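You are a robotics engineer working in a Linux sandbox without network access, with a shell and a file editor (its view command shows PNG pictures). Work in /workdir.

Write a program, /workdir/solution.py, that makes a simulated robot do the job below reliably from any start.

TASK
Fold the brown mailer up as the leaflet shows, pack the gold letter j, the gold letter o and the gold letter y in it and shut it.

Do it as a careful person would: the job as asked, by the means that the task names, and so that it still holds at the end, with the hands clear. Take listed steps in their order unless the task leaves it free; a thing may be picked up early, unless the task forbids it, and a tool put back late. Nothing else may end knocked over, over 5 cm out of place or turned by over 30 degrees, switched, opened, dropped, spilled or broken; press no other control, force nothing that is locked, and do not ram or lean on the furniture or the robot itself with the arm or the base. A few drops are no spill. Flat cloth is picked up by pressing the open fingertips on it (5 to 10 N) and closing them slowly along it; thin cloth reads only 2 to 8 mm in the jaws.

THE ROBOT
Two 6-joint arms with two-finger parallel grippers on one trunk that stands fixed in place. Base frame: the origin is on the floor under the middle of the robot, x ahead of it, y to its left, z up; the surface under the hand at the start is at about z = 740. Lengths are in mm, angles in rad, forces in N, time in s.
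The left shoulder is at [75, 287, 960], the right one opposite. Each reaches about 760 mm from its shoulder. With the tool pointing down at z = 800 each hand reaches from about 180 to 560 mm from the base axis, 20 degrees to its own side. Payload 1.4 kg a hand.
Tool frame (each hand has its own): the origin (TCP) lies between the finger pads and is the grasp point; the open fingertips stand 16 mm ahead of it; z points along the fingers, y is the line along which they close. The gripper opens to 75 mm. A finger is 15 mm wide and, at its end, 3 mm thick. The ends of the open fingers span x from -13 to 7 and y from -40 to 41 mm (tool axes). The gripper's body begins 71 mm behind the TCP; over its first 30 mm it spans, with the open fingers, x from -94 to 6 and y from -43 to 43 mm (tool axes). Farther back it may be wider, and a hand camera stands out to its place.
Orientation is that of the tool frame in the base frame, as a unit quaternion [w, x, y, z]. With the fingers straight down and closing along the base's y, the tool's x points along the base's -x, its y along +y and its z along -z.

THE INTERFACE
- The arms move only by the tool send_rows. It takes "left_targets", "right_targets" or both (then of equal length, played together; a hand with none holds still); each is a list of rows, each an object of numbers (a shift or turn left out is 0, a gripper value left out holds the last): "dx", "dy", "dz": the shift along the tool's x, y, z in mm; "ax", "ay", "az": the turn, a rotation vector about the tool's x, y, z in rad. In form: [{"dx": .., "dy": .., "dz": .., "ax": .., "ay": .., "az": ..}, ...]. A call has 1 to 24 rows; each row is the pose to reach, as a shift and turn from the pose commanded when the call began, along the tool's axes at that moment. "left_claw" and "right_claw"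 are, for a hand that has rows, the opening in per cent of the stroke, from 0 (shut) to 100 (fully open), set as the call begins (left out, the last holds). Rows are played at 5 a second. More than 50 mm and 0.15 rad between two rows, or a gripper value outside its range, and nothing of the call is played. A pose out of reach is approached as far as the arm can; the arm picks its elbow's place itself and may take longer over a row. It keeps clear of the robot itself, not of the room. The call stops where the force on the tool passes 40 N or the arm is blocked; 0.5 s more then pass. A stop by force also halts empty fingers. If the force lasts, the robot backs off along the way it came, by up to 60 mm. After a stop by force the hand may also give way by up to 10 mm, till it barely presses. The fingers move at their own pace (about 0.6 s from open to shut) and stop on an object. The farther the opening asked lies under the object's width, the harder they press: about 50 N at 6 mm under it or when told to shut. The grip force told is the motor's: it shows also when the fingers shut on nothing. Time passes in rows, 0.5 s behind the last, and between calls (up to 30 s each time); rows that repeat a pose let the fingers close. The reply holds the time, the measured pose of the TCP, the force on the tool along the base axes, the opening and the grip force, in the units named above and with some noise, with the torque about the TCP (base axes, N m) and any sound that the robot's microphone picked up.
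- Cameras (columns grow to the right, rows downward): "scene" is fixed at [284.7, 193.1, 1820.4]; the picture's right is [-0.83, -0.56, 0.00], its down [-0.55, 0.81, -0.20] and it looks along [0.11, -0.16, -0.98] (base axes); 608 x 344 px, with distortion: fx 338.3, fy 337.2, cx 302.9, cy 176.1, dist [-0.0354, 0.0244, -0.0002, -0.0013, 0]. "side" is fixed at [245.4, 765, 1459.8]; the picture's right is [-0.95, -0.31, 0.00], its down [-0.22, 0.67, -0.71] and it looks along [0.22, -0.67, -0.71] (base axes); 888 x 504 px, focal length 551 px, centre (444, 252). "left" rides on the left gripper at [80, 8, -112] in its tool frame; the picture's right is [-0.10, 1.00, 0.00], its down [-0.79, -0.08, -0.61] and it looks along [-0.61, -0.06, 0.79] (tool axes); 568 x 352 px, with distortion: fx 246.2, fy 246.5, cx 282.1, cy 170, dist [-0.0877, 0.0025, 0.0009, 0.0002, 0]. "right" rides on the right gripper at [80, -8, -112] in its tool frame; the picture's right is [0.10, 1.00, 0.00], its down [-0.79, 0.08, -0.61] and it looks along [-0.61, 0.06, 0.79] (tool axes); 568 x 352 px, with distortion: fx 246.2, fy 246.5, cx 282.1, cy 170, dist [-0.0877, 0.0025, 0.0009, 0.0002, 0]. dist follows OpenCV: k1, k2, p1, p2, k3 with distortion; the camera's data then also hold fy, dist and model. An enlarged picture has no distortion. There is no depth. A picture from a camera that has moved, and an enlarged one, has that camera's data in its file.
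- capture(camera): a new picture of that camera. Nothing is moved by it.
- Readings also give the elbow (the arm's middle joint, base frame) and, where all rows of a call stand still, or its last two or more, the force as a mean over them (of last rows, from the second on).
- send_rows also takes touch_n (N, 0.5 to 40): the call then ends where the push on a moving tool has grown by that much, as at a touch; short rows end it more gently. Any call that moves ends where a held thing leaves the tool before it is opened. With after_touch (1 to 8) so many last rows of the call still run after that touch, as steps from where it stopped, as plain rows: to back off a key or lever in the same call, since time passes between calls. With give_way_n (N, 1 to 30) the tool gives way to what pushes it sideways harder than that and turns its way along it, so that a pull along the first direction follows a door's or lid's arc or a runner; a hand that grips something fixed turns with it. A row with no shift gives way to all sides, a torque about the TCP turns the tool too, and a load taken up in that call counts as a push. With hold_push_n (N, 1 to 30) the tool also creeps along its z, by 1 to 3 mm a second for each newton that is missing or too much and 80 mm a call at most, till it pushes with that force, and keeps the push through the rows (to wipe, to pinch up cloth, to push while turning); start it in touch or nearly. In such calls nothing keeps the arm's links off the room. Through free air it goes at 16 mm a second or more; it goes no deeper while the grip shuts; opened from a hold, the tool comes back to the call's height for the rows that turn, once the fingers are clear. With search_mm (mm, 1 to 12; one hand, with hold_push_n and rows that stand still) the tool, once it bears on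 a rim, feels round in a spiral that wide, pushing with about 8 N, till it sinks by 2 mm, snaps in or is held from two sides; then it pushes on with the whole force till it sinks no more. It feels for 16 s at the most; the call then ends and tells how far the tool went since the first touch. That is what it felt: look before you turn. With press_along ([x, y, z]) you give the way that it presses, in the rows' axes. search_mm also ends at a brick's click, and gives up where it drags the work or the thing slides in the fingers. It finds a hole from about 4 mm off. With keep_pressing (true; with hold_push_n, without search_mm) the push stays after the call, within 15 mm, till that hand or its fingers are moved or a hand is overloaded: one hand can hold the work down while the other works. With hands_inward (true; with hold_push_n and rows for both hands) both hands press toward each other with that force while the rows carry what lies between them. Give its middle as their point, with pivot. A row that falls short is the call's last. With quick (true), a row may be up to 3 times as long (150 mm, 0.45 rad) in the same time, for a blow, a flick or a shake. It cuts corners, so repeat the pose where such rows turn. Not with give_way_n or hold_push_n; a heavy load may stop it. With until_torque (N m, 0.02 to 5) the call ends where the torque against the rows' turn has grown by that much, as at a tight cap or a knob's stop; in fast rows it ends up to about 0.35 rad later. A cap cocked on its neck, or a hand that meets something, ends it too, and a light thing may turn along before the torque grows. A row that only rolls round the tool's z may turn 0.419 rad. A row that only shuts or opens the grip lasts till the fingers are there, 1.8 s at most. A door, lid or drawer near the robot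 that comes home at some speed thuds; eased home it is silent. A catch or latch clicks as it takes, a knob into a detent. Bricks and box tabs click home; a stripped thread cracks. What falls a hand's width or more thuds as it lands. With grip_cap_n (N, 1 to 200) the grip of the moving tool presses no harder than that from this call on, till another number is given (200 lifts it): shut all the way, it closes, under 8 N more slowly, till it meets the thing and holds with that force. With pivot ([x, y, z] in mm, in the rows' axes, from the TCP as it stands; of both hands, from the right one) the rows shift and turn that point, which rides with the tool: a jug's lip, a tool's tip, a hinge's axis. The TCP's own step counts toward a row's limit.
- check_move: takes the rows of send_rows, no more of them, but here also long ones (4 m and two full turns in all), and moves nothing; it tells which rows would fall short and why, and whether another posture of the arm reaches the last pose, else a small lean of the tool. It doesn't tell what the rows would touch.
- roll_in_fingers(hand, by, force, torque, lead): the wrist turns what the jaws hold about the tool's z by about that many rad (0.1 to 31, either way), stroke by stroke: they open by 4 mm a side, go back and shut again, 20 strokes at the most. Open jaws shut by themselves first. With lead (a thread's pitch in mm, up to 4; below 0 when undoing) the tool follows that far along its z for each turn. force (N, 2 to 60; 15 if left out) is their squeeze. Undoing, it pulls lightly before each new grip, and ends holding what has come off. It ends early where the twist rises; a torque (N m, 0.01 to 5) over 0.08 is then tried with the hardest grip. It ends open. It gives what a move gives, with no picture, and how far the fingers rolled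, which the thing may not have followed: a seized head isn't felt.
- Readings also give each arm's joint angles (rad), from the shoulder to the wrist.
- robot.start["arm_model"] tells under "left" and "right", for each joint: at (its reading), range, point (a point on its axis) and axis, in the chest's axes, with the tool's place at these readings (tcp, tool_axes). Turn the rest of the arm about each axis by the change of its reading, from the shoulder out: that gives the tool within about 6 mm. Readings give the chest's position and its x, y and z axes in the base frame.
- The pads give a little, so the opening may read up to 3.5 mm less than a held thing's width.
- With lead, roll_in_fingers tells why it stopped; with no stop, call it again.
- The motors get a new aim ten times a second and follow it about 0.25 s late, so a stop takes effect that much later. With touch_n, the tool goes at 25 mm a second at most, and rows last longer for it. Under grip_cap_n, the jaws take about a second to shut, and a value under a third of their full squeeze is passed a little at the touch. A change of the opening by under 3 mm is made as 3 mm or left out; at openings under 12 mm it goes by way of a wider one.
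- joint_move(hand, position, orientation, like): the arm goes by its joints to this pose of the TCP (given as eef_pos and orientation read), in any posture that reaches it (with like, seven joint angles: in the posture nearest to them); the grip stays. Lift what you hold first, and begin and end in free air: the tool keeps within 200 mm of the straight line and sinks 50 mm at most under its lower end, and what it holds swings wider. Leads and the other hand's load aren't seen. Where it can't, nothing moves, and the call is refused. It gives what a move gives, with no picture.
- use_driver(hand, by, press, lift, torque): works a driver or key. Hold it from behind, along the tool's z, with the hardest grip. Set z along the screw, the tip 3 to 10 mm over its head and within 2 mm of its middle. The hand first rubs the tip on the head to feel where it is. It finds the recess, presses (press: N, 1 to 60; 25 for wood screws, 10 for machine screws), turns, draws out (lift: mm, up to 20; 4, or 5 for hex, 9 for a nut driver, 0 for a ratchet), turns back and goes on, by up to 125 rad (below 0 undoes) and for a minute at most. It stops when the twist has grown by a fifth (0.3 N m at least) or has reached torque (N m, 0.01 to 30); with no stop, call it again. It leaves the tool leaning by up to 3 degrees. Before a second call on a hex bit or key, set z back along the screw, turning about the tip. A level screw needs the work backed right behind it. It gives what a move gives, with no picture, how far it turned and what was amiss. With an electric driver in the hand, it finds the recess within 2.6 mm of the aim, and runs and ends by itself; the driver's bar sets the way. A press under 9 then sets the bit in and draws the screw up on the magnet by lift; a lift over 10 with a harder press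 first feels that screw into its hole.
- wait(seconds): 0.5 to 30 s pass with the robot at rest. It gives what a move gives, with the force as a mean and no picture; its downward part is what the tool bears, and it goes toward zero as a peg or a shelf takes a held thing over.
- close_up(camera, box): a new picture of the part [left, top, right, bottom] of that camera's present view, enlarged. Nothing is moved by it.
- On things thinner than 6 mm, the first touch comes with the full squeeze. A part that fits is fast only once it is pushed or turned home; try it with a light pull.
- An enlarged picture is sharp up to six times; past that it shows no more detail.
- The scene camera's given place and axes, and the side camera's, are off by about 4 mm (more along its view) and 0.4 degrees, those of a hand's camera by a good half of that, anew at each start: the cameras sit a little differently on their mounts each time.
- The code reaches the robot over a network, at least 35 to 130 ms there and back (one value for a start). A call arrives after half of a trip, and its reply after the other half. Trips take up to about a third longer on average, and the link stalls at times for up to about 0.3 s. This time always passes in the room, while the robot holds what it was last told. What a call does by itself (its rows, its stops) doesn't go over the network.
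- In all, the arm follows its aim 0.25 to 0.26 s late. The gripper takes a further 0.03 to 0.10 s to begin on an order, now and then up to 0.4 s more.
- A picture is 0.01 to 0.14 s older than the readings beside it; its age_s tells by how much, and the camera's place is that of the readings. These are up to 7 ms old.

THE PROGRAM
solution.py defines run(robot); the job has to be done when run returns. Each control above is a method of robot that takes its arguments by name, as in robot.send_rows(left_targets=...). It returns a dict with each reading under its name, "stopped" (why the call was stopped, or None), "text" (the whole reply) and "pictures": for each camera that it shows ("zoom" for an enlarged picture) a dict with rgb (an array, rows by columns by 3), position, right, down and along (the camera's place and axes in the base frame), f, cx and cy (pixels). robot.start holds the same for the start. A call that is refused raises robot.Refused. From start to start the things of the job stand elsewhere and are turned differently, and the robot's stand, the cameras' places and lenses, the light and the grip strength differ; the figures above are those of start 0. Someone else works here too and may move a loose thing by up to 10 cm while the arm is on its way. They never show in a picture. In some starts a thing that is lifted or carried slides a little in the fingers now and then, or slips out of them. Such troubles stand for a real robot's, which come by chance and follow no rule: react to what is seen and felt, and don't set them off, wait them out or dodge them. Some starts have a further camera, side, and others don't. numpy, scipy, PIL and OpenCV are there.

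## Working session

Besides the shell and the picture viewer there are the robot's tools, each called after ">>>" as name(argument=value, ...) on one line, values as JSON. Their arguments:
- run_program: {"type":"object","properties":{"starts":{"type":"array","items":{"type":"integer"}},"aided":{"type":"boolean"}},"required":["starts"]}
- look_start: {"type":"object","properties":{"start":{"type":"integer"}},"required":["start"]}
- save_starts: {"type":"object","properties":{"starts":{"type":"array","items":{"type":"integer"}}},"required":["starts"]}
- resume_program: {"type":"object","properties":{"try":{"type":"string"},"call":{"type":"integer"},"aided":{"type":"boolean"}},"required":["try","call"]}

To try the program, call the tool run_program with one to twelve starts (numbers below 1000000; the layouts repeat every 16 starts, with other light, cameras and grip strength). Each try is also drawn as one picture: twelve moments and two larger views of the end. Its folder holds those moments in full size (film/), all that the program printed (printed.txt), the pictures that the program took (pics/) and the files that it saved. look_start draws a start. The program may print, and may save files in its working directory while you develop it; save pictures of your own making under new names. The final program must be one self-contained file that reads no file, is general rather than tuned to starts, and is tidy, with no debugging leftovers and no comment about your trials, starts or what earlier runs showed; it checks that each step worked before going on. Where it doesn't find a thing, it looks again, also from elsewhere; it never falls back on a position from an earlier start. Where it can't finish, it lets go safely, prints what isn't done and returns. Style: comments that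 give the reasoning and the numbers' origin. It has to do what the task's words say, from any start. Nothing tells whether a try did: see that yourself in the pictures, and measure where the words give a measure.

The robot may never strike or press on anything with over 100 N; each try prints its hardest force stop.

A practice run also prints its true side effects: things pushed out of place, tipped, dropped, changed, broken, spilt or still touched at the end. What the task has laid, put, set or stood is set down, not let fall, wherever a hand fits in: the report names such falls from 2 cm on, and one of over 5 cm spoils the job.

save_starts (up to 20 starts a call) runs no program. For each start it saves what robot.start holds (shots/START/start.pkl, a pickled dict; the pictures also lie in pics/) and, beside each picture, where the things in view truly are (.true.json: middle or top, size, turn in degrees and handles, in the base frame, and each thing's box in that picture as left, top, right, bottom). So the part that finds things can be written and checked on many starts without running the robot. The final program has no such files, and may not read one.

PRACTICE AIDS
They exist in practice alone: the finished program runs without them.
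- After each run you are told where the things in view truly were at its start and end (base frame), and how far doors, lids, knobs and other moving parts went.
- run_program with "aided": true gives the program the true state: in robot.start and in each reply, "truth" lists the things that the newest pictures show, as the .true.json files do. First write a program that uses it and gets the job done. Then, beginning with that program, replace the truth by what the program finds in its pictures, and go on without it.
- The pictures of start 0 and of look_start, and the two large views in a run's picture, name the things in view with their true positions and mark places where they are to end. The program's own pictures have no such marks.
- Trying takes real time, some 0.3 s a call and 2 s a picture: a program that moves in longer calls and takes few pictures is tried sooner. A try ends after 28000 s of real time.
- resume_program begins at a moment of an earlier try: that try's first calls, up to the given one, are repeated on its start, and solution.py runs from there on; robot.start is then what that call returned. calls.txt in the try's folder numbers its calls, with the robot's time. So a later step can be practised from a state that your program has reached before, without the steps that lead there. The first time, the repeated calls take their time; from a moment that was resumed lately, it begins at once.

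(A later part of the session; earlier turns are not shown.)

```bash
cd /workdir/dev; cat k4_arm.py
```

```text
from k3_vision import *  # DEV

# --------------------------------------------------------------------------
# Where a hand truly is.  The motors' readings are off by an offset in each
# joint, a shift and tilt of the arm's root and some sag under the hand's
# weight; the camera also sits a little off on its mount.
# --------------------------------------------------------------------------

#                      joint offsets (rad)                    root (mm, rad)       sag (rad / N m)
ERROR_MEAN = np.r_[0, 0, 0, 0, 0, 0, 0, 0, 0, 0, -0.015, 0.006, 0.011, 0.010, np.zeros(6)]
ERROR_SPREAD = np.r_[0.012, 0.012, 0.03, 0.06, 0.03, 0.04, 15, 5, 4, 0.008, 0.008, 0.005, 0.005, 0.005,
                     2.5, 2.5, 2.5, 0.004, 0.004, 0.004]


def sag_torques(side, q):
    """Gravity's torque (N m) on elbow, wrist pitch and wrist yaw, from rough link masses."""
    points, tool = arm_points(side, q)
    pitch_axis = rz(q[0])[:, 1]
    yaw_axis = rz(q[0]) @ ry(q[1] + q[2] + q[3])[:, 0]
    masses = [((points[1] + points[2]) / 2, 0.85), ((points[2] + points[3]) / 2, 0.46),
              (apply(tool, [-44, 0, -131]), 0.35), (apply(tool, [-40, 0, -95]), 0.55)]
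    return np.array([sum(-9.81e-3 * kg * (axis[0] * (at - joint)[1] - axis[1] * (at - joint)[0])
                         for at, kg in masses[k:])
                     for k, (axis, joint) in enumerate(zip((pitch_axis, pitch_axis, yaw_axis), points[1:]))])


def true_tool(side, errors, read):
    q = inverse(side, read)[0]
    bent = q + errors[:6]
    bent[2:5] += errors[11:14] * sag_torques(side, q)
    root = pose(arm_root(side))
    return root @ twist(np.r_[errors[6:11], 0]) @ inv(root) @ forward(side, bent) @ inv(forward(side, q)) @ read


STIFFNESS = np.array([85.0, 85.0, 80.0, 12.0, 12.0, 11.0])      # N m / rad, from give against felt force


def pressed(side, tool, force, point):
    """The pose to command so that the soft arm, held at tool, pushes with force (N) at point."""
    q = inverse(side, tool)[0]
    here = forward(side, q)
    local = apply(inv(here), point)
    torques = np.array([(apply(forward(side, q + 1e-5 * step), local) - point) @ force / 1e-2 for step in np.eye(6)])
    return forward(side, q + torques / STIFFNESS) @ inv(here) @ tool


class Arm:
    def __init__(self, hand, start):
        self.hand, self.side = hand, 1 if hand == "left" else -1
        self.errors = ERROR_MEAN.copy()
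        self.sightings = []
        self.take(start)
        self.command = self.read.copy()
        self.mount = inv(self.read) @ camera_pose(start["pictures"][hand])

    def take(self, reply):
        self.read = pose(reply[self.hand + "_eef_pos"], from_quaternion(reply[self.hand + "_orientation"]))
        self.force = np.array(reply[self.hand + "_wrist_force"], float)
        self.width = reply[self.hand + "_width"]

    @property
    def tool(self):
        return true_tool(self.side, self.errors, self.read)

    @property
    def aim(self):
        return true_tool(self.side, self.errors, self.command)

    def reading_for(self, tool):
        read = tool
        for _ in range(4):
            read = twist(untwist(tool @ inv(true_tool(self.side, self.errors, read)) @ read))
        return read

    def margin(self, tool):
        """Room to the nearest limit: of a joint in rad, or of the beam in units of 150 mm."""
        read = self.reading_for(tool)
        return min(inverse(self.side, read)[1], beam_clearance(self.side, read) / 150)

    def camera(self, picture, errors=None):
        """True pose of the hand's camera when it took the picture."""
        errors = self.errors if errors is None else errors
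        return true_tool(self.side, errors, camera_pose(picture) @ inv(self.mount)) @ self.mount @ twist(errors[14:])

    def add_sighting(self, picture, box, view, information):
        """Refit the errors to all views of the mailer so far."""
        scatter = np.diag([0.4, 0.4, 0.4, 0.0015, 0.0015, 0.0015]) ** 2      # play in the joints
        weight = np.linalg.cholesky(np.linalg.inv(np.linalg.inv(information) + scatter)).T
        self.sightings.append(({k: picture[k] for k in ("position", "right", "down", "along")}, box, view, weight))

        def misfit(x):
            errors = ERROR_MEAN + x * ERROR_SPREAD
            return np.concatenate([x] + [w @ untwist(inv(self.camera(p, errors)) @ b @ inv(v))
                                         for p, b, v, w in self.sightings])

        fit = least_squares(misfit, (self.errors - ERROR_MEAN) / ERROR_SPREAD, loss="soft_l1", f_scale=2.5,
                            max_nfev=6)
        self.errors = ERROR_MEAN + fit.x * ERROR_SPREAD


FINGERTIP = 16.0                       # ahead of the TCP
DOWN = np.diag([-1.0, 1.0, -1.0])      # fingers down, closing along y, camera toward the robot


def attitude(heading, lean=0.0, bank=0.0):
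    """Tool axes from degrees: the heading of the fingers' slanted edge, the fingertips' lean
    toward that heading, and their lean to the left of it."""
    return rz(heading * DEG) @ rx(bank * DEG) @ ry(-lean * DEG) @ DOWN


def tip_at(point, axes, x=0.0, y=0.0):
    """The tool's pose that puts the fingertips' point (x, y in tool axes) at a place."""
    return pose(np.asarray(point, float) - axes @ [x, y, FINGERTIP], axes)


def beam_clearance(side, tool):
    """Distance that the robot's own check leaves between the hand and the beam that carries the arms."""
    balls = np.array([[85, 18 * side, -150, 53], [-6, -45, -49, 57], [-6, 45, -49, 57], [-55, 13 * side, -59, 113]])
    at = apply(tool, balls[:, :3])
    return (np.hypot(np.maximum(at[:, 0] - 130, 0), np.maximum(np.abs(at[:, 2] - 825) - 25, 0)) - balls[:, 3]).min()


def wrist_clearance(one, other):
    """Distance to spare before the robot's own check stops the two wrists, 135 mm apart."""
    axis = [[-46, 0, z] for z in (-160, -178, -195)]
    return np.linalg.norm(apply(one, axis)[:, None] - apply(other, axis), axis=2).min() - 135


class Unfinished(Exception):
    """A step did not work and cannot be made good."""


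class Hands:
    """Moves both arms through true poses; keeps the commanded poses that rows count from."""

    def __init__(self, robot):
        self.robot = robot
        self.left, self.right = Arm("left", robot.start), Arm("right", robot.start)
        self.stopped = None
        self.clicks = 0

    def take(self, reply):
        self.left.take(reply)
        self.right.take(reply)
        self.reply = reply
        self.clicks += str(reply.get("heard", "")).count("click")
        return reply

    def picture(self, camera):
        return self.robot.capture(camera=camera)["pictures"][camera]

    def jump(self, arm, tool):
        read = arm.reading_for(tool)
        self.take(self.robot.joint_move(hand=arm.hand, position=read[:3, 3].tolist(),
                                        orientation=to_quaternion(read[:3, :3])))
        arm.command = read

    def swing_path(self, arm, tool):
        """Poses from where the hand is to tool, evenly spaced in the joints, so that none is out of range."""
        start, end = (inverse(arm.side, read)[0] for read in (arm.command, arm.reading_for(tool)))
        shares = np.linspace(0, 1, int(np.abs(end - start).max() / 0.25) + 2)[1:-1]
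        return [true_tool(arm.side, arm.errors, forward(arm.side, start + k * (end - start))) for k in shares] + [tool]

    def move(self, paths, speed=150.0, claws=None, rest=0, **options):
        """paths: {arm: [true tool poses]}, all of one length; speed in mm/s."""
        arms = list(paths)
        rows = {arm: [] for arm in arms}
        last = {arm: arm.aim for arm in arms}
        for goals in zip(*paths.values()):
            count = 1
            for arm, goal in zip(arms, goals):
                step = untwist(inv(last[arm]) @ goal)
                count = max(count, np.linalg.norm(step[:3]) / min(speed / 5, 45),
                            np.linalg.norm(step[3:]) / min(speed / 800, 0.135))
            count = int(np.ceil(count))
            for arm, goal in zip(arms, goals):
                rows[arm] += [arm.reading_for(between(last[arm], goal, (k + 1) / count)) for k in range(count)]
                last[arm] = goal
        for arm in arms:
            rows[arm] += rows[arm][-1:] * rest
        for first in range(0, len(rows[arms[0]]), 24):
            call = dict(options)
            for arm in arms:
                steps = [untwist(inv(arm.command) @ row) for row in rows[arm][first:first + 24]]
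                call[arm.hand + "_targets"] = [dict(zip(("dx", "dy", "dz", "ax", "ay", "az"), s.tolist()))
                                               for s in steps]
                if claws and arm in claws and first == 0:
                    call[arm.hand + "_claw"] = float(np.clip(claws[arm] / 0.75, 0, 100))
            reply = self.take(self.robot.send_rows(**call))
            self.stopped = reply["stopped"] or next((f"{key}: {reply[key]}" for key in reply if "out of reach" in key), None)
            if self.stopped:
                for arm in (self.left, self.right) if reply["stopped"] else arms:
                    arm.command = arm.read.copy()
                return False
            for arm in arms:
                arm.command = rows[arm][first:first + 24][-1]
        return True
```

```bash
cd /workdir/dev; cat k5_job.py
```

```text
from k4_arm import *  # DEV

U, V = np.array([1.0, 0, 0]), np.array([0, 1.0, 0])


def up(tool, height):
    return shifted(tool, [0, 0, height])


def crease_turn(name, degrees):
    """The motion that turns a panel about its crease, with its parent lying flat."""
    _, point, axis, _ = PANELS[name]
    return hinge(np.array([*point, CARD / 2]), (*axis, 0), degrees * DEG)


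def lid_places(lid, tuck):
    """Poses of the lid and the tuck on the folded box."""
    places = panel_poses({"back": 90, "lid": lid, "tuck": tuck})
    return places["lid"], places["tuck"]


class Work:
    """Motions of the hands, given in the mailer's frame."""

    def __init__(self, hands, box):
        self.hands, self.left, self.right = hands, hands.left, hands.right
        self.box = box
        self.angles = {}
        self.note = lambda *a, **k: None  # DEV

    def go(self, arm, tools, speed=100.0, jaws=None, **options):
        tools = tools if isinstance(tools, list) else [tools]
        return self.hands.move({arm: [self.box @ tool for tool in tools]}, speed,
                               None if jaws is None else {arm: jaws}, **options)

    def where(self, arm):
        return inv(self.box) @ arm.tool

    def bearing(self, arm, tool, newtons, point=None, sideways=(0, 0, 0)):
        """The pose to command so that the hand stays at tool and bears down with that force."""
        tool = self.box @ tool
        point = apply(tool, [0, 0, FINGERTIP]) if point is None else apply(self.box, point)
        return inv(self.box) @ pressed(arm.side, tool, newtons * self.box[:3, :3] @ (np.array([0, 0, -1]) + sideways), point)

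    def travel(self, arm, tool, jaws=None):
        self.hands.move({arm: self.hands.swing_path(arm, self.box @ tool)}, 220,
                        None if jaws is None else {arm: jaws}, grip_cap_n=200)

    def park(self, arm):
        self.travel(arm, inv(self.box) @ pose([170, 540 * arm.side, 1000], attitude(50 * arm.side)))

    def choose(self, arm, choices, plan, enough=0.15):
        """The first choice whose poses all leave the arm some room, or else the one that leaves most."""
        other = (self.right if arm is self.left else self.left).aim
        best = (-np.inf, None)
        for choice in choices:
            room = min(min(arm.margin(self.box @ tool), wrist_clearance(self.box @ tool, other) / 150)
                       for tool in plan(choice))
            best = max(best, (room, choice), key=lambda entry: entry[0])
            if room > enough:
                break
        return best[1]

    def hold_down(self, arm, point, banks=(40, 25, 10)):
        def plan(choice):
            tool = tip_at(point, attitude(0, choice[0], -arm.side * choice[1]), x=5 * np.sign(choice[0]))
            return [up(tool, 70), up(tool, 8), self.bearing(arm, up(tool, 2), 12)]

        path = plan(self.choose(arm, [(lean, bank) for bank in banks for lean in (10, 22, 34, 0, -12)], plan))
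        self.travel(arm, path[0], jaws=0)
        self.go(arm, path[1:])
        self.note("hold")  # DEV

    def lift_off(self, arm, height=90):
        self.go(arm, [up(self.where(arm), 4), up(self.where(arm), height)], 150)

    def straddle(self, name, u, length, turn=52):
        arm, side = self.left, name[1]
        crease = abs(PANELS[name][1][1])
        opening = min(length + 4, 75)
        foot = np.array([u, side * (crease + length - opening), CARD])

        def plan(lean):
            axes = attitude(0, lean, -side * np.degrees(CARD / opening))
            tool = tip_at([u, side * (crease + length), 0], axes, x=6 * np.sign(lean), y=side * opening / 2)
            near = [shifted(tool, [0, side * out, z]) for out, z in ((12, 70), (12, 8), (12, -1), (-3, -1))]
            return near + [self.bearing(arm, crease_turn(name, a) @ tool, 20, foot) for a in np.linspace(0, turn, 6)]

        path = plan(self.choose(arm, (15, 22, 30, 38, 8, 0, -8), plan))
        self.travel(arm, path[0], jaws=opening)
        self.go(arm, path[1])
        self.go(arm, path[2:5], 40)
        self.go(arm, path[4], jaws=0, grip_cap_n=7.5, rest=1)
        self.note("grip")  # DEV
        self.go(arm, path[5:], 70)
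        self.note("raised", name)  # DEV
        self.go(arm, path[-1], jaws=75, grip_cap_n=200, rest=1)
        self.go(arm, [up(self.where(arm), 8), up(self.where(arm), 30)])
        self.travel(arm, up(path[0], 15))
        self.angles[name] = 20
        self.note("free", name)  # DEV

    def fold_ear(self, arm, name):
        side = name[1]
        u = 88 if name[0] == "back ear" else -84

        def plan(choice):
            lean, bank, end_bank = choice

            def finger(angle, radius, below, up_finger=0):
                axes = attitude(0, lean, -side * np.interp(angle, (60, 130), (bank, end_bank)))
                point = apply(crease_turn(name, angle), [u, side * (EAR_V + radius), CARD / 2 - below])
                return tip_at(point + up_finger * axes[:, 2], axes)

            scoop = [finger(a, EAR_END - EAR_V, 0, 12) for a in (18, 27, 36, 45, 55)]
            beside = shifted(scoop[0], [0, side * 18, 0])
            return ([up(beside, 70), beside] + scoop
                    + [finger(a, 45, 4.5) for a in (75, 100, 120, 140, 160, 172, 183, 160, 135, 110, 85, 70)]
                    + [up(finger(70, 52, 4.5), 50)])

        path = plan(self.choose(arm, [(lean, *banks) for banks in ((22, 0), (12, -10), (40, 40))
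                                      for lean in (15, 25, 35, 5, -5)], plan))
        self.travel(arm, path[0], jaws=0)
        self.go(arm, path[1:7], 70)
        self.note("scooped", name)  # DEV
        self.go(arm, path[7:14], 80, rest=1)
        self.note("over", name)  # DEV
        self.go(arm, path[14:], 100)
        self.angles[name] = 89
        self.note("free", name)  # DEV

    def ear_grip(self, name, wall_angle, lean, reach=(44, 48)):
        """Tool pose with the jaws on a standing ear."""
        wall = PANELS[name][0]
        u = WALL_U + reach[0]
        point = apply(crease_turn(wall, wall_angle), [u if wall == "back" else -u, name[1] * EAR_V, reach[1]])
        return pose(point, attitude(0, lean))

    def slide(self, arm, tool, goal):
        """Carry the mailer over the table, gripped at tool, until its frame is at goal."""
        start = self.box
        self.hands.move({arm: [between(start, goal, k) @ tool for k in np.linspace(0, 1, 6)[1:]]}, 70, rest=1)
        self.box = goal

    def pinch(self, arm, tool, above):
        self.travel(arm, above, jaws=34)
        self.go(arm, tool, 100)
        self.go(arm, tool, jaws=0, grip_cap_n=25, rest=1)
        self.note("pinch")  # DEV

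    def let_go(self, arm, height=75):
        self.go(arm, self.where(arm), jaws=30, grip_cap_n=200)
        self.lift_off(arm, height)

    def raise_wall(self, wall, enough):
        """Pinch the wall's left ear and turn the hand with it about the crease.  The wrist has 50 to 60 degrees
        for that; each stroke leaves the wall higher, and the last one keeps hold of it."""
        arm, way = self.left, 1 if wall == "back" else -1
        for stroke in range(6):
            start = self.angles.get(wall, 0)

            def plan(choice):
                lean, turn = choice
                grip = self.ear_grip((wall + " ear", 1), start, lean, (54, 34))
                above = pose(grip[:3, 3] + [0, 0, 50], attitude(0, lean + 8 * way))
                return [above] + [crease_turn(wall, a) @ grip for a in np.linspace(0, turn, 6)]

            def last_lean(angle):
                return np.interp(angle, (50, 90), (48, 56) if wall == "back" else (-44, -26))

            choices = [(last_lean(start + turn) - way * (turn + spare), turn)
                       for turn in np.arange(min(93 - start, 72), 20, -3) for spare in (0, 4, 8, 12)]
            lean, turn = self.choose(arm, choices, plan, 0.05)
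            path = plan((lean, turn))
            self.pinch(arm, path[1], path[0])
            self.go(arm, path[2:], 60, rest=1)
            top = self.angles[wall] = start + turn
            self.note("wall %d+%d lean %d" % (start, turn, lean), "box", wall, "lid", (wall + " ear", 1))  # DEV
            if top >= enough:
                return
            rest = self.angles[wall] = 0.6 * (top - 15) - (7 if wall == "back" else 0)
            self.go(arm, [crease_turn(wall, a - start) @ path[1] for a in np.linspace(top, rest, 5)], 70)
            self.let_go(arm, 50)
        raise Unfinished(f"the {wall} wall could not be raised")

    def flap_point(self, side, angles, along, below):
        """A point on the side flap's inner wall, at a distance along it from its crease."""
        place = panel_poses(dict(zip((("outer", side), ("rim", side), ("inner", side)), angles)))["inner", side]
        return apply(place, [0, side * (INNER_V + along), CARD / 2 - below])

    def raise_flap(self, arm, peak):
        side = arm.side
        rest = 0.6 * (peak - 15) - 2

        def plan(lean):
            def finger(angles, along, below, up_finger=0):
                axes = attitude(0, lean, -side * 42)
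                return tip_at(self.flap_point(side, angles, along, below) + up_finger * axes[:, 2], axes)

            scoop = [finger(a, 70, 0, 14) for a in ((0, 0, 15), (3, 1, 20), (10, 4, 24), (20, 8, 28))]
            beside = shifted(scoop[0], [0, side * 28, 0])
            push = [finger((a, 5 + a / 8, 27 + a / 10), 48, 4.5) for a in np.linspace(35, peak, 4)]
            back = [finger(a, 48, 4.5) for a in ((peak - 20, 10, 28), (rest + 3, 4, 22), (rest - 8, 0, 18))]
            return [up(beside, 70), beside] + scoop + push + back + [shifted(back[-1], [0, side * 45, 20]),
                                                                     shifted(back[-1], [0, side * 45, 80])]

        path = plan(self.choose(arm, (10, 20, 30, 0), plan))
        self.travel(arm, path[0], jaws=0)
        self.go(arm, path[1:6], 70)
        self.note("scooped", *[(n, side) for n in ("outer", "rim", "inner")])  # DEV
        self.go(arm, path[6:10], 90)
        self.note("flap up", "box", *[(n, side) for n in ("outer", "rim", "inner")])  # DEV
        self.go(arm, path[10:], 120)
        self.angles.update({("outer", side): rest, ("rim", side): 1, ("inner", side): 22})
        self.note("free", *[(n, side) for n in ("outer", "rim", "inner")])  # DEV

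    def prop_walls(self):
        """The left hand raises each wall in turn; the right hand's fingers take it over, lying across its ear."""
        holder, helper = self.right, self.left
        axes = attitude(-90, -38)
        edge = np.array([-27, 0, -1])

        def finger(angle, tilt, newtons):
            spot = apply(crease_turn("front", angle), [-WALL_U - 70.9, -EAR_V, 27])
            tool = hinge(spot, V, -tilt * DEG) @ pose(spot - axes @ (edge + [0, -35.5, 0]), axes)
            return self.bearing(holder, tool, newtons, spot + [0 if tilt else 35, 0, 0])

        self.raise_wall("front", 74)
        angle = self.angles["front"]
        self.travel(holder, up(finger(angle, 10, 0), 45), jaws=66)
        self.go(holder, [up(finger(angle, 10, 0), 10), finger(angle, 10, 7)], 50, rest=1)
        self.note("front held", "box", "front", ("front ear", -1))  # DEV
        self.let_go(helper, 50)
        self.go(holder, [finger(a, 10, 9) for a in np.linspace(angle, 92, 4)], 40, rest=1)
        self.angles["front"] = 90
        self.note("front up", "box", "front", ("front ear", -1))  # DEV
        self.raise_wall("back", 86)
        self.go(holder, finger(92, 0, 16), 30, rest=1)
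        for _ in range(2):
            self.note("both held", "box", "front", "back", ("front ear", -1), ("back ear", -1))  # DEV
            here = self.where(holder)
            self.go(holder, self.bearing(holder, here, 16, apply(here, edge)), 30, rest=1)
        self.let_go(helper, 100)
        self.angles["back"] = 90
        self.go(helper, shifted(self.where(helper), [0, 110, 15]), 150)
        self.note("helper off", "box", "front", "back", "lid", ("front ear", 1), ("back ear", 1))  # DEV

    def wall_grip(self, side, bank=0.0):
        """Tool pose with the jaws deep over a side wall; a positive bank has the fingertips outward."""
        return tip_at([-18, side * 95, 22], attitude(0, 16, side * bank))

    def roll_flap(self, arm, side):
        names = [(n, side) for n in ("outer", "rim", "inner")]

        def hand(angles, along, opening, bank, down=0.0, inward=0.0):
            spot = self.flap_point(side, angles, along, 1.5) - 22 * U
            tool = tip_at(spot, attitude(0, 16, -side * bank), y=-side * (opening / 2 + 1.5))
            return self.bearing(arm, tool, 1, spot, [0, -side * inward, 1 - down])

        rise = [hand((a, 2, 21), np.interp(a, (20, 50), (55, 19)), 34, 26)
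                for a in np.linspace(self.angles["outer", side] - 6, 86, 6)]
        start = shifted(rise[0], [0, side * 25, 0])
        self.travel(arm, up(start, 100), jaws=34)
        self.go(arm, [start] + rise, 80)
        self.note("up", "box", *names)  # DEV
        for angles, newtons in (((90, 8, 28), 3), ((90, 15, 35), 6), ((90, 25, 41), 8), ((90, 40, 42), 8), ((90, 55, 42), 8)):
            total = (angles[1] + angles[2]) * DEG
            self.angles.update(dict(zip(names, angles)))
            self.go(arm, hand(angles, 18, 34, 26, newtons * np.sin(total), newtons * np.cos(total)), 50, rest=2)
            self.note("roll", *names)  # DEV
        for rim, inner, along, bank, down in ((70, 43, 19, 24, 8), (88, 44, 22, 16, 8), (85, 55, 40, 8, 1), (80, 72, 62, 0, 0)):
            lead = self.flap_point(side, (90, rim, inner), along, 1.5)
            opening = (SIDE_V + 1 - side * lead[1]) / np.cos(bank * DEG)
            self.angles.update(dict(zip(names, (90, rim, inner))))
            self.go(arm, hand((90, rim, inner), along, opening, bank, down), 50, jaws=opening, rest=1)
            self.note("fold", *names)  # DEV
        self.go(arm, up(self.wall_grip(side), -5), jaws=0, grip_cap_n=25, rest=3)
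        self.note("shut", "box", *names)  # DEV

    def seat_tabs(self, arm, side):
        """Rolling the clamped hand shears the inner wall down along the outer one, a millimetre a stroke."""
        clicks = 0
        for stroke in range(6):
            self.go(arm, self.where(arm), jaws=18, grip_cap_n=200, rest=1)
            self.go(arm, self.wall_grip(side, -4), 60, rest=1)
            self.go(arm, self.wall_grip(side, -4), jaws=0, rest=3)
            self.go(arm, [self.bearing(arm, self.wall_grip(side, bank), 7) for bank in (0, 4, 8, 12)], 25, rest=2)
            self.note("rolled", *[(n, side) for n in ("outer", "rim", "inner")])  # DEV
            self.go(arm, self.where(arm), 40)
            if self.hands.clicks - self.clicks_before >= 2:
                break

    def lid_path(self, side):
        """From before the upright lid, past the tuck's side edge, to where the jaws lie on the lid itself."""
        return [tip_at([u, side * v, z], attitude(-side * 90, lean, side * bank))
                for u, v, z, lean, bank in ((5, 128, 215, 42, 12), (WALL_U, 108, 212, 42, 8), (WALL_U, 70, 198, 45, 3),
                                            (WALL_U, 52, 181, 45, 0))]

    def hold_lid(self, arm):
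        path = self.lid_path(arm.side)
        self.travel(arm, path[0], jaws=44)
        self.go(arm, path[1:], 120)
        self.go(arm, path[-1], jaws=0, grip_cap_n=40, rest=2)
        self.note("lid held", "box", "lid", "tuck")  # DEV

    def release_lid(self, arm):
        self.go(arm, self.where(arm), jaws=44, grip_cap_n=200, rest=1)
        self.go(arm, self.lid_path(arm.side)[::-1], 150)

    def fold_wing(self, arm):
        side = arm.side

        def plan(bank):
            def finger(angle, gap=0.0):
                axes = attitude(0, np.interp(angle, (0, 80, 165), (0, 12, 56)), -side * bank)
                place = panel_poses({"back": 90, ("wing", side): angle})["wing", side]
                normal = -place[:3, 2]
                spot = apply(place, [LID_U + 68, side * (WING_V + 44), -gap])
                return tip_at(spot + normal * (np.abs(normal @ axes[:, :2]) @ [6.5, 3]), axes)

            behind = finger(0, 14)
            return ([shifted(finger(60), [35, side * 90, 20]), shifted(behind, [0, side * 45, 10]), behind]
                    + [finger(a) for a in (0, 20, 40, 60, 80, 100, 120, 140, 160, 176)] + [finger(176, -9)]
                    + [finger(a) for a in (160, 140, 120, 100, 80)] + [shifted(finger(80), [-10, side * 70, 15])])

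        path = plan(self.choose(arm, (45, 55, 35, 25), plan))
        self.travel(arm, path[0], jaws=0)
        self.go(arm, path[1:4], 120)
        self.go(arm, path[4:8], 80)
        self.note("wing 80", "box", "lid", ("wing", side))  # DEV
        self.go(arm, path[8:14], 80, rest=1)
        self.note("wing over", "box", "lid", ("wing", side))  # DEV
        self.go(arm, path[14:], 100)
        self.angles["wing", side] = 89
        self.note("free", "box", "lid", ("wing", side))  # DEV

    def crease_tuck(self, arm):
        grip = tip_at([WALL_U, arm.side * 58, 233], attitude(-arm.side * 90, 70))

        def turned(lid, tuck, newtons):
            place = lid_places(lid, tuck)[1]
            return self.bearing(arm, place @ inv(lid_places(0, 0)[1]) @ grip, newtons, apply(place, [TUCK_U, 0, 0]))

        self.go(arm, self.where(arm), jaws=24, grip_cap_n=200, rest=1)
        self.go(arm, grip)
        self.go(arm, grip, jaws=0, grip_cap_n=40, rest=2)
        self.go(arm, [turned(-12 * k, 102 * k, 6) for k in np.linspace(0, 1, 9)], 80, rest=1)
        self.note("tuck", "box", "lid", "tuck")  # DEV
        self.angles["tuck"] = 46
        self.go(arm, [turned(-8, 85, 5), turned(-4, 65, 4), turned(0, 46, 0)], 90, rest=1)
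        self.go(arm, self.where(arm), jaws=30, grip_cap_n=200, rest=1)
        self.go(arm, shifted(self.where(arm), [0, arm.side * 60, 10]), 100)
        self.note("free", "box", "lid", "tuck")  # DEV

    def follow(self, arm, steps, speed=50.0, slack=np.zeros(3)):
        """steps: (tool, force on the work, its point, jaws).  What the hand falls short by is added to the next
        step, since the joints' friction and the card's stiffness are known only roughly."""
        for tool, force, point, jaws in steps:
            self.go(arm, shifted(self.bearing(arm, tool, 1, point, force + np.array([0, 0, 1])), slack), speed, jaws, rest=1)
            slack = np.clip(slack + 0.8 * (tool[:3, 3] - self.where(arm)[:3, 3]), -14, 14)
            self.note("follow %s" % slack.round(), "box", "lid", "tuck")  # DEV
        return slack

    def shut_lid(self, arm):
        def contacts(lid, tuck):
            on_lid, on_tuck = lid_places(lid, tuck)
            return apply(on_lid, [TUCK_U - 36, 0, 0]), apply(on_tuck, [TUCK_U + 42, 0, 0])

        def finger(spot, front, opening, tilt, newtons, slant):
            """The front (+1) or the rear (-1) fingertip at a spot."""
            tool = tip_at(spot, attitude(-arm.side * 90, 18, arm.side * tilt), x=7, y=-front * arm.side * opening / 2)
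            return tool, newtons * np.array([np.sin(slant * DEG), 0, -np.cos(slant * DEG)]), spot, opening

        def astride(lid):
            rear, front = contacts(lid, 117)
            return finger(front, 1, np.linalg.norm(rear - front), np.degrees(np.arctan2(*(rear - front)[[2, 0]])), 4, 0)

        start = finger(contacts(0, self.angles["tuck"])[1], 1, 56, 14, 0, 0)[0]
        self.travel(arm, shifted(start, [-20, arm.side * 110, 18]), jaws=56)
        self.go(arm, up(start, 18))
        slack = self.follow(arm, [(up(start, 8), np.zeros(3), None, None)])
        slack = self.follow(arm, [finger(contacts(lid, tuck)[1], 1, 56, *rest) for lid, tuck, *rest in (
            (3, 60, 14, 1.5, 0), (9, 76, 10, 3, 3), (12, 92, 4, 4.5, 10), (12, 106, -3, 5, 14), (12, 115, -9, 5, 16))], slack=slack)
        slack = self.follow(arm, [astride(lid) for lid in (13, 24, 36, 48, 57, 63, 67, 67)], slack=slack)
        self.angles.update(lid=67, tuck=105)
        self.follow(arm, [finger(contacts(lid, 0)[0], -1, opening, tilt, newtons, lid - 85) for lid, opening, tilt, newtons in (
            (68, 49, 25, 4), (70, 70, 6, 5), (78, 70, 0, 6), (86, 70, 0, 7), (90, 70, 0, 14))], slack=slack)
        self.go(arm, [self.where(arm), up(self.where(arm), 15)], 25)
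        self.lift_off(arm, 70)
        self.note("off", "box", "lid", "tuck")  # DEV
```

```bash
cd /workdir/dev; cat xlib.py dry.py clr.py; for f in x6 x8 x10 x13 x16 x17 x18 x19; do echo "#### $f"; cat $f.py; done
```

```text
from k5_job import *  # DEV
import pickle, time, os
np.set_printoptions(precision=1,suppress=True,linewidth=200)
SHORT={'front wall':'F','back wall':'B','lid':'Lid','tuck flap':'Tk','front ear':'fe','back ear':'be','outer wall':'o','wall top':'t','inner wall':'i','lid wing':'w'}
def tstate(truth,only=None):
    out=[]
    for t in truth or []:
        n=t['name'].replace('brown mailer ','')
        if 'now' in t:
            p=''
            if n.startswith('left '): p='L';n=n[5:]
            if n.startswith('right '): p='R';n=n[6:]
            out.append('%s%s=%.0f'%(p,SHORT[n],t['now']))
        elif n=='brown mailer': out.insert(0,'box%s y%.0f t%.0f'%([int(x) for x in t['centre']],t['yaw']+90,t['tilt']))
    if only: out=[o for o in out if o.split('=')[0].split('[')[0] in only.split()]
    return ' '.join(out[:1]+sorted(out[1:]))
def truth_box(truth):
    T={t['name']:t for t in truth}; c=np.array(T['brown mailer']['centre'])
    return pose([c[0],c[1],TABLE],rz((T['brown mailer']['yaw']+90)*DEG))
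def calibrate0(H,box):
    for arm,other in((H.left,H.right),(H.right,H.left)):
        s=arm.side
        H.jump(other,pose([200,-s*520,1000],DOWN))
        n=0
        for (hd,ln,bk,du,dv,dist) in [(-20,0,0,30,0,300),(-70,10,0,0,40,260),(20,-15,15,40,-40,280),(-45,25,-15,0,-40,260),(-30,-20,0,40,60,250),(-60,-10,20,40,-60,270),(0,15,-15,0,-80,260),(-40,0,0,0,-100,260),(-40,20,0,0,-60,300)]:
            R=attitude(hd*s,ln,bk*s); look=R@[-.35,0,.94]
            cam=apply(box,[du,-dv*s,0])-look*dist
            T=pose(cam-R@[80,0,-112],R)
            if arm.margin(T)<.1 or T[2,3]<830: continue
            H.jump(arm,T); H.take(H.robot.wait(seconds=.5)); p=H.picture(arm.hand)
            v0=inv(arm.camera(p))@box
            view,info,sup=fit_flat_blank(p,v0,(25,15,8,4,3))
            e=untwist(inv(arm.camera(p)@inv(arm.tool)@arm.tool)@box@inv(view))
            if sup>50: arm.add_sighting(p,box,view,info); n+=1
            print(arm.hand,sup,'innov',e[:3],np.degrees(e[3:]))
            if n>=6: break
        H.jump(arm,pose([200,s*520,1000],DOWN))
def save(H,name,**kw):
    r=H.robot; H.robot=None; rep=H.reply; H.reply=None
    pickle.dump((dict(L=H.left.__dict__,R=H.right.__dict__),kw),open(name+'.pkl','wb')); H.robot=r; H.reply=rep
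def load(robot,path):
    H=Hands.__new__(Hands); H.robot=robot; d,kw=pickle.load(open(path,'rb'))
    H.left=Arm.__new__(Arm); H.left.__dict__=d['L']; H.right=Arm.__new__(Arm); H.right.__dict__=d['R']; H.stopped=None; H.clicks=0
    return H,kw
def zoom(H,cam,P,half,start=None):
    c=CAMS[cam]; u=pixels(c,apply(inv(camera_pose(c)),P)); h,w=c['rgb'].shape[:2]
    hp=half*c['f']/np.linalg.norm(np.array(P)-c['position'])
    b=[max(u[0]-hp*w/h,0),max(u[1]-hp,0),min(u[0]+hp*w/h,w),min(u[1]+hp,h)]
    return H.robot.close_up(camera=cam,box=[float(x) for x in b])
CAMS={}
def _tipat(P,R,y=0.,x=0.):
    return pose(np.asarray(P,float)-R@[x,y,16],R)
def look(H,P=None,half=150,cams=('side',)):
    tr=[]
    for c in cams:
        r=zoom(H,c,P,half) if P is not None else H.robot.capture(camera=c)
        tr+=[t for t in r['truth'] if t['name'] not in [a['name'] for a in tr]]
    return tstate(tr)
def extra(r):
    known=('time_s','left_eef','left_ori','left_wrist','left_ft','left_wid','left_grasp','left_joint a','left_elbow','right_eef','right_ori','right_wrist','right_ft','right_wid','right_grasp','right_joint a','right_elbow','chest','left joints allow','right joints allow')
    return ' | '.join(l for l in r['text'].split('\n') if l and not l.startswith(known))
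def chk(H,arm,T):
    s=untwist(inv(arm.command)@arm.reading_for(T))
    r=H.robot.check_move(**{arm.hand+'_targets':[dict(zip(("dx", "dy", "dz", "ax", "ay", "az"), s.tolist()))]})
    return r['text']
LOG=[]
def log(H):
    for a in (H.left,H.right):
        LOG.append((a.side,a.command.copy(),a.read.copy(),a.force.copy(),np.array(H.reply[a.hand+'_ft_torque'])))
def dump(): pickle.dump(LOG,open('log.pkl','wb'))

CODE={'front':'F','back':'B','lid':'Lid','tuck':'Tk','front ear':'fe','back ear':'be','outer':'o','rim':'t','inner':'i','wing':'w'}
def code(n): return CODE[n] if isinstance(n,str) and n in CODE else n if isinstance(n,str) else ('L' if n[1]>0 else 'R')+CODE[n[0]]
def begin(robot,path,call=None):
    H,kw=load(robot,path); CAMS.update(kw['cams']); W=Work(H,kw['box']); W.angles=kw.get('angles',{})
    if getattr(robot,'dry',0) is True:
        robot.work=W
        if os.environ.get('CARD'): W.bearing=lambda arm,tool,*a,**k: tool
    W.calls=call or kw.get('calls',38)
    class Count:
        def __getattr__(s,n):
            f=getattr(robot,n)
            if not callable(f) or n=='Refused': return f
            def g(**k):
                W.calls+=1; r=f(**k)
                for h in('left','right'):
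                    if h+'_targets' in k: W.last=h
                if 'click' in r['text'].lower() or r['stopped'] or 'out of reach' in r['text']: print('  *',W.calls,extra(r)[:160])
                return r
            return g
    H.robot=Count()
    def note(tag,*names,arm=None):
        a=arm or getattr(H,W.last); names=' '.join(code(n) for n in names)
        print(tag,a.hand[0],'tip',apply(W.where(a),[0,0,16]).round(),'F',(W.box[:3,:3].T@a.force).round(),'w',a.width,tstate(H.reply['truth'],names) if names else '')
    W.note=note
    return W
def keep(W,name):
    save(W.hands,name,box=W.box,cams=CAMS,angles=W.angles,calls=W.calls); print('== kept',name,'call',W.calls)
def truebox(W):
    r=W.hands.robot.capture(camera='scene')
    if r['truth']:
        b=truth_box(r['truth']); print('box off',untwist(inv(W.box)@b)[[0,1,5]]*[1,1,57.3],tstate(r['truth'])); W.box=b
def snap(W,P=(0,0,40),half=150,cam='side'):
    r=zoom(W.hands,cam,apply(W.box,P),half); print('snap',tstate(r['truth']))
def tab(W,side):
    n='left' if side>0 else 'right'
    T={t['name'].replace('brown mailer ',''):t.get('now') for t in W.hands.reply['truth'] or []}
    a=[T.get(n+k) for k in(' outer wall',' wall top',' inner wall')]
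    if None in a: return str(a)
    p=W.flap_point(side,a,75.6,0); return '%s tab v%.1f z%.1f g%.0f w%.1f'%(a,abs(p[1]),p[2],W.hands.reply[W.last+'_grasp_force'],getattr(W.hands,W.last).width)
def handzoom(W,arm,P,half=47):
    H=W.hands; H.take(H.robot.wait(seconds=.5)); p=H.picture(arm.hand)
    for q in P:
        c=np.clip(pixels(p,apply(inv(arm.camera(p))@W.box,q)),[half+1,half*.62+1],[566-half,350-half*.62])
        H.robot.close_up(camera=arm.hand,box=[float(x) for x in (c[0]-half,c[1]-half*.62,c[0]+half,c[1]+half*.62)])
"""Dry run of solution.py on a perfect kinematic robot: reach margins, hand-hand and hand-card clearance."""
import sys,pickle,runpy,os,traceback,builtins
sys.path.insert(0,'/workdir/dev')
from k4_arm import *
def hand_sdf(P,w):
    x,y,z=P.T; a=np.abs(y)-w/2
    th=np.maximum(3+(16-z)*.152,6.5+(-7-z)*.44)
    fin=np.max([-a,(a-th)*.92,z-16,x-7,((-6-x)*71+(z-16)*88)/113,-68-z,-94-x],0)
    box=lambda c,h: np.linalg.norm(np.maximum(np.abs(P-c)-h,0),axis=1)+np.minimum((np.abs(P-c)-h).max(1),0)
    mot=np.maximum(np.hypot(x+44,y)-32,np.abs(z+150)-70)
    return fin,np.min([box([-44,0,-76],[50,45,8]),mot,box([86,0,-120],[16,22,15]),box([30,0,-122],[50,12,7])],0)
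def hand_pts(w):
    p=[]
    for s in(1,-1):
        for z in np.arange(16,-69,-7.):
            th=max(3+(16-z)*.152,6.5+(-7-z)*.44)
            for x in np.linspace(max(-6-(16-z)*88/71,-94),7,6): p+=[[x,s*w/2,z],[x,s*(w/2+th),z]]
    p+=[[x,y,z] for x in np.linspace(-94,6,6) for y in(-45,0,45) for z in(-68,-84)]
    p+=[[-44+32*np.cos(a),32*np.sin(a),z] for a in np.arange(8)*.785 for z in np.arange(-90,-230,-20)]
    p+=[[x,y,z] for x in(20,45,70,102) for y in(-20,20) for z in(-105,-135)]
    return np.array(p)
def samples(c):
    c=np.array(c,np.float32); g=np.array([(u,v) for u in np.arange(c[:,0].min(),c[:,0].max(),4) for v in np.arange(c[:,1].min(),c[:,1].max(),4) if cv2.pointPolygonTest(c,(float(u),float(v)),False)>=0])
    e=np.concatenate([np.linspace(a,b,int(np.linalg.norm(b-a)/3)+2) for a,b in zip(c,np.roll(c,-1,0))])
    g=np.r_[g,e]; return np.c_[g,np.full(len(g),1.5)]
SAMP={n:samples(p[3]) for n,p in PANELS.items()}
class Refused(Exception): pass
WORST={}
class Fake:
    Refused=Refused; dry=True; work=None
    def __init__(s,start,reads):
        s.start=start; s.T=reads; s.n=0; s.w={'left':75,'right':75}
    def rep(s):
        s.n+=1
        r=dict(stopped=None,text='',truth=[],pictures={c:p for c,p in s.start['pictures'].items()},time_s=s.n); r['pictures']['zoom']=r['pictures']['scene']
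        for h,T in s.T.items():
            r.update({h+'_eef_pos':T[:3,3].tolist(),h+'_orientation':to_quaternion(T[:3,:3]),h+'_wrist_force':[0,0,0],h+'_ft_torque':[0,0,0],h+'_width':s.w[h],h+'_grasp_force':0})
        return r
    def flag(s,kind,val,info=''):
        fr=tuple(f.lineno for f in traceback.extract_stack() if f.filename.endswith('solution.py') and f.name not in('move','go','g','travel','run','<module>'))
        nm=[f.name for f in traceback.extract_stack() if f.filename.endswith('solution.py') and f.name not in('move','go','g')][-1]
        k=(getattr(s.work,'stage',''),nm,fr[-1:],kind)
        if k not in WORST or val<WORST[k][0]: WORST[k]=(val,s.n,info)
    def chk(s,h,T):
        side=1 if h=='left' else -1; oh='left' if h=='right' else 'right'
        q,m=inverse(side,T); b=beam_clearance(side,T); o=s.T[oh]; w=np.array([[-46,0,z] for z in(-160,-178,-195)])
        d=np.linalg.norm(apply(T,w)[:,None]-apply(o,w)[None],axis=2).min()-135
        if m<.07: s.flag(h[0]+' joint',m*100,q.round(2))
        if b<5: s.flag(h[0]+' beam',b)
        if d<10: s.flag(h[0]+' wrists',d)
        W=s.work
        if W is None: return
        A,B=(W.left,W.right) if side>0 else (W.right,W.left)
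        Tt,Ot=true_tool(side,A.errors,T),true_tool(-side,B.errors,o)
        if np.linalg.norm(Tt[:3,3]-Ot[:3,3])<400:
            d=np.min(hand_sdf(apply(inv(Ot)@Tt,hand_pts(s.w[h])),s.w[oh]))
            if d<12: s.flag(h[0]+' hands',d)
        P=apply(Tt,hand_pts(s.w[h])); low=P[hand_pts(s.w[h])[:,2]<-30][:,2].min()-TABLE
        if low<5 and apply(Tt,[0,0,16])[2]>TABLE-2.5: s.flag(h[0]+' table',low)
        if os.environ.get('CARD'):
            for n,M in panel_poses(W.angles).items():
                if n=='floor' or abs(M[2,2]-1)<1e-6 and abs(M[2,3])<1e-3: continue
                P=apply(inv(Tt)@W.box@M,SAMP[n]); f,bd=hand_sdf(P,s.w[h]); f=np.where(P[:,2]>-12,99,f)
                d=min(f.min(),bd.min())
                if d<1.5: s.flag(h[0]+' card '+str(n),d)
    def joint_move(s,hand,position,orientation):
        s.T[hand]=pose(position,from_quaternion(orientation)); s.chk(hand,s.T[hand]); return s.rep()
    def send_rows(s,**k):
        T0=dict(s.T); hs=[h for h in s.T if h+'_targets' in k]
        for h in hs:
            if h+'_claw' in k: s.w[h]=k[h+'_claw']*.75
        for i in range(len(k[hs[0]+'_targets'])):
            for h in hs:
                row=k[h+'_targets'][i]; s.T[h]=T0[h]@twist(np.array([row.get(a,0) for a in('dx','dy','dz','ax','ay','az')],float))
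            for h in hs: s.chk(h,s.T[h])
        return s.rep()
    def __getattr__(s,n): return lambda **k:s.rep()
st=pickle.load(open(f'/workdir/shots/{sys.argv[1]}/start.pkl','rb'))
d=pickle.load(open(sys.argv[2],'rb'))[0]
os.chdir('/tmp'); sys.stdout=open(os.devnull,'w')
F=Fake(st,{'left':d['L']['command'],'right':d['R']['command']})
runpy.run_path('/workdir/solution.py')['run'](F)
for k,v in WORST.items(): print('!!',k[0],k[1],*k[2],k[3],'%.0f'%v[0],'call',v[1],v[2],file=sys.stderr)
print('dry ok, calls',F.n,file=sys.stderr)
from k5_job import *
def hand_sdf(P,w):
    x,y,z=P.T; a=np.abs(y)-w/2
    th=np.maximum(3+(16-z)*.152,6.5+(-7-z)*.44)
    fin=np.max([-a,(a-th)*.92,z-16,x-7,((-6-x)*71+(z-16)*88)/113,-68-z,-94-x],0)
    box=lambda c,h: np.linalg.norm(np.maximum(np.abs(P-c)-h,0),axis=1)+np.minimum((np.abs(P-c)-h).max(1),0)
    mot=np.maximum(np.hypot(x+44,y)-32,np.abs(z+150)-70)
    return fin,np.min([box([-44,0,-76],[50,45,8]),mot,box([86,0,-120],[16,22,15]),box([30,0,-122],[50,12,7])],0)
def hand_pts(w):
    p=[]
    for s in(1,-1):
        for z in np.arange(16,-69,-7.):
            th=max(3+(16-z)*.152,6.5+(-7-z)*.44)
            for x in np.linspace(max(-6-(16-z)*88/71,-94),7,6): p+=[[x,s*w/2,z],[x,s*(w/2+th),z]]
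    p+=[[x,y,z] for x in np.linspace(-94,6,6) for y in(-45,0,45) for z in(-68,-84)]
    p+=[[-44+32*np.cos(a),32*np.sin(a),z] for a in np.arange(8)*.785 for z in np.arange(-90,-230,-20)]
    p+=[[x,y,z] for x in(20,45,70,102) for y in(-20,20) for z in(-105,-135)]
    return np.array(p)
def samples(c):
    c=np.array(c,np.float32); g=np.array([(u,v) for u in np.arange(c[:,0].min(),c[:,0].max(),4) for v in np.arange(c[:,1].min(),c[:,1].max(),4) if cv2.pointPolygonTest(c,(float(u),float(v)),False)>=0])
    e=np.concatenate([np.linspace(a,b,int(np.linalg.norm(b-a)/3)+2) for a,b in zip(c,np.roll(c,-1,0))])
    g=np.r_[g,e]; return np.c_[g,np.full(len(g),1.5)]
SAMP={n:samples(p[3]) for n,p in PANELS.items()}

def clear(T,w,ang,skip=(),detail=False):
    """T in box frame"""
    best=(apply(T,hand_pts(w))[hand_pts(w)[:,2]<-20][:,2].min(),'table')
    for n,M in panel_poses(ang).items():
        if n in skip: continue
        P=apply(inv(T)@M,SAMP[n]); f,bd=hand_sdf(P,w); f=np.where(P[:,2]>-4,99,f)
        best=min(best,(min(f.min(),bd.min()),str(n)))
    return best if detail else best[0]
def m(side,T): return min(inverse(side,T)[1],beam_clearance(side,T)/150)
EARS={(n,s):90 for n in('front ear','back ear') for s in(1,-1)}
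#### x6
from xlib import *  # DEV
def run(robot):
    W=begin(robot,'/workdir/runs/005_start10/cal.pkl'); L,R=W.left,W.right
    goal=pose([368,200,TABLE])
    if os.environ.get('BOX'): b=eval(os.environ['BOX']); W.box=pose([b[0],b[1],TABLE],rz(b[2]*DEG)); goal=pose([max(b[0],350),max(b[1]+15,200),TABLE])
    W.hold_down(R,[0,-235,3])
    n=('back ear',1); W.straddle(n,90,57.3); W.fold_ear(L,n)
    W.lift_off(R)
    g=W.ear_grip(n,0,15); W.travel(L,up(g,70),jaws=30); W.go(L,g); W.go(L,g,jaws=0,grip_cap_n=25,rest=4); W.note('pinch',n)
    W.slide(L,g,goal); W.note('slid','box',n,'back')
    W.go(L,g,jaws=30,rest=1); W.lift_off(L); truebox(W)
    keep(W,'a')
    W.hold_down(R,[0,-235,3])
    for n in (('front ear',1),('back ear',-1)):
        W.stage=code(n)
        W.straddle(n,90 if n[0]=='back ear' else -82,57.3); W.fold_ear(L,n)
    W.stage='inner'
    W.straddle(('inner',1),0,72.4)
    W.lift_off(R); W.park(R)
    W.straddle(('inner',-1),0,72.4)
    n=('front ear',-1); W.stage=code(n); W.straddle(n,-82,57.3)
    W.hold_down(L,[20,60,3]); W.fold_ear(R,n); W.lift_off(L)
    truebox(W); keep(W,'b'); snap(W,half=200)
#### x8
from xlib import *  # DEV
def run(robot):
    W=begin(robot,'/workdir/runs/020_start10/a.pkl'); L,R=W.left,W.right
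    note=W.note; W.note=lambda t,*a,**k: note(t,*a,**k) if t not in('grip','hold','raised','scooped','over','pinch') else None
    if os.environ.get('BOX'): b=eval(os.environ['BOX']); W.box=pose([b[0],b[1],TABLE],rz(b[2]*DEG))
    W.park(R)
    W.stage='inner'
    W.straddle(('inner',1),-20,72.4,44)
    W.straddle(('inner',-1),0,72.4,44)
    W.travel(L,tip_at([0,100,150],attitude(0,10)))
    W.hold_down(R,[0,-140,3],(22,10))
    for n in (('front ear',1),):
        W.stage=code(n)
        W.straddle(n,90 if n[0]=='back ear' else -82,57.3); W.fold_ear(L,n)
    W.lift_off(R); W.park(R)
    for n in (('back ear',-1),('front ear',-1)):
        W.stage=code(n); W.straddle(n,90 if n[0]=='back ear' else -82,57.3)
    W.hold_down(L,[-20,60,3]); W.fold_ear(R,('front ear',-1)); W.fold_ear(R,('back ear',-1));  W.lift_off(L)
    truebox(W); keep(W,'b'); W.note=note; W.stage='walls'
    W.hold_down(R,[0,-140,3],(22,10))
    W.crease_wall(L,('back ear',1)); W.crease_wall(L,('front ear',1))
    W.lift_off(R); W.stage='flap'
    W.hold_down(L,[-10,20,3],(12,)); W.raise_flap(R); W.lift_off(L)
    W.stage='slide'; g=W.ear_grip(('front ear',1),43,10); W.pinch(L,g,25); W.slide(L,g,pose([385,140,TABLE])); W.let_go(L)
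    W.park(L); W.park(R); truebox(W); keep(W,'c'); snap(W,half=200)
#### x10
from xlib import *  # DEV
def run(robot):
    W=begin(robot,'/workdir/runs/024_start10/c.pkl'); L,R=W.left,W.right
    note=W.note; W.note=lambda t,*a,**k: note(t,*a,**k) if t not in('grip','hold','raised','scooped','pinch','free') else None
    W.angles.update({('outer',1):0,('rim',1):0,('inner',1):16})
    W.stage='flapL'; W.hold_down(R,[-10,-20,3],(25,12)); W.raise_flap(L,92); W.lift_off(R)
    W.stage='flapR'; W.travel(R,tip_at([0,-250,120],attitude(0,20,42))); W.hold_down(L,[-10,20,3],(25,12)); W.raise_flap(R,52); W.lift_off(L); truebox(W)
    W.stage='slide'; g=W.ear_grip(('back ear',1),0,15); W.pinch(L,g,up(g,70)); W.slide(L,g,pose([380,190,TABLE],rz(22*DEG))); W.let_go(L)
    truebox(W); keep(W,'c')
    W.stage='prop'; W.prop_walls(); truebox(W); keep(W,'d')
    W.stage='roll'; W.roll_flap(L); keep(W,'e'); snap(W,half=130)
    W.go(L,up(W.where(L),-6),20,rest=2); W.note('down',"box",*[(n,1) for n in('outer','rim','inner')])
    W.let_go(L); W.note('off',"box",*[(n,1) for n in('outer','rim','inner')]); snap(W,half=130); keep(W,'f')
#### x13
from xlib import *  # DEV
def run(robot):
    W=begin(robot,'/workdir/runs/026_start10/d.pkl'); L,R=W.left,W.right
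    N=[(n,1) for n in('outer','rim','inner')]
    W.stage='roll'; W.roll_flap(L,1); keep(W,'e')
    W.go(L,W.where(L),20,jaws=50,grip_cap_n=200,rest=3); W.note('open',"box",*N)
    snap(W,(0,95,50),half=100)
#### x16
from xlib import *  # DEV
def run(robot):
    W=begin(robot,'/workdir/runs/038_start10/f.pkl'); L,R=W.left,W.right; H=W.hands
    N=[(n,1) for n in('outer','rim','inner')]
    W.lift_off(R,70); W.note('R off','box','front','back',*N)
    W.go(R,shifted(W.where(R),[0,-120,60]),150)
    W.go(L,W.wall_grip(1),60,rest=1); W.go(L,W.wall_grip(1),jaws=0,grip_cap_n=40,rest=2); W.note('grip','box',*N)
    truebox(W)
    W.slide(L,W.where(L),pose([385,140,TABLE])); truebox(W)
    keep(W,'g')
    W.angles.update({('outer',-1):16,'front':90,'back':90}); W.angles.update({n:90 for n in N})
    W.roll_flap(R,-1)
    keep(W,'h')
    W.clicks_before=H.clicks
    W.seat_tabs(R,-1); print(H.clicks,tab(W,-1))
    keep(W,'i'); snap(W)
#### x17
from xlib import *  # DEV
def run(robot):
    W=begin(robot,'/workdir/runs/039_start10/i.pkl'); L,R=W.left,W.right; H=W.hands
    W.go(R,W.where(R),jaws=26,grip_cap_n=200,rest=1); W.go(R,W.wall_grip(-1),50); W.go(R,up(W.wall_grip(-1),90),150)
    W.go(L,W.where(L),jaws=26,grip_cap_n=200,rest=1); W.go(L,W.wall_grip(1),50); W.go(L,up(W.wall_grip(1),90),150)
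    for a in (L,R): W.go(a,shifted(W.where(a),[0,a.side*110,10]),200); W.park(a)
    truebox(W); keep(W,'j')
    zoom(H,'scene',[554,-295,757],100); snap(W,(0,0,100),200); snap(W,(0,0,60),150,'scene')
    for P,ln in (([471,-267,757],-12),([554,-295,757],12)):
        A=attitude(0,ln); T=pose(np.array(P)-(A@[-.61,.06,.79])*190-A@[80,-8,-112],A)
        H.move({R:H.swing_path(R,T)},200,{R:75}); H.take(H.robot.wait(seconds=.5)); r=H.robot.capture(camera='right')
    print([t for t in r['truth'] if 'letter' in t['name']])
#### x18
from xlib import *  # DEV
def run(robot):
    W=begin(robot,'/workdir/runs/040_start10/j.pkl'); L,R=W.left,W.right; H=W.hands
    W.angles={k:90 for k in PANELS if k!='floor' and k not in('lid','tuck') and k[0]!='wing'}
    W.hold_lid(L); W.fold_wing(R); snap(W,(30,0,130),170,'scene'); W.release_lid(L)
    W.hold_lid(R); W.fold_wing(L); snap(W,(30,0,130),170,'scene'); W.park(L); keep(W,'k')
    W.crease_tuck(R); W.park(R); truebox(W); keep(W,'l'); snap(W,(30,0,130),170,'scene')
#### x19
from xlib import *  # DEV
def run(robot):
    W=begin(robot,'/workdir/runs/043_start10/l.pkl'); L,R=W.left,W.right; H=W.hands
    W.shut_lid(L); W.park(L); r=H.robot.wait(seconds=3); truebox(W); snap(W,(0,0,60),130,'scene'); print(tstate(r['truth']))
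```

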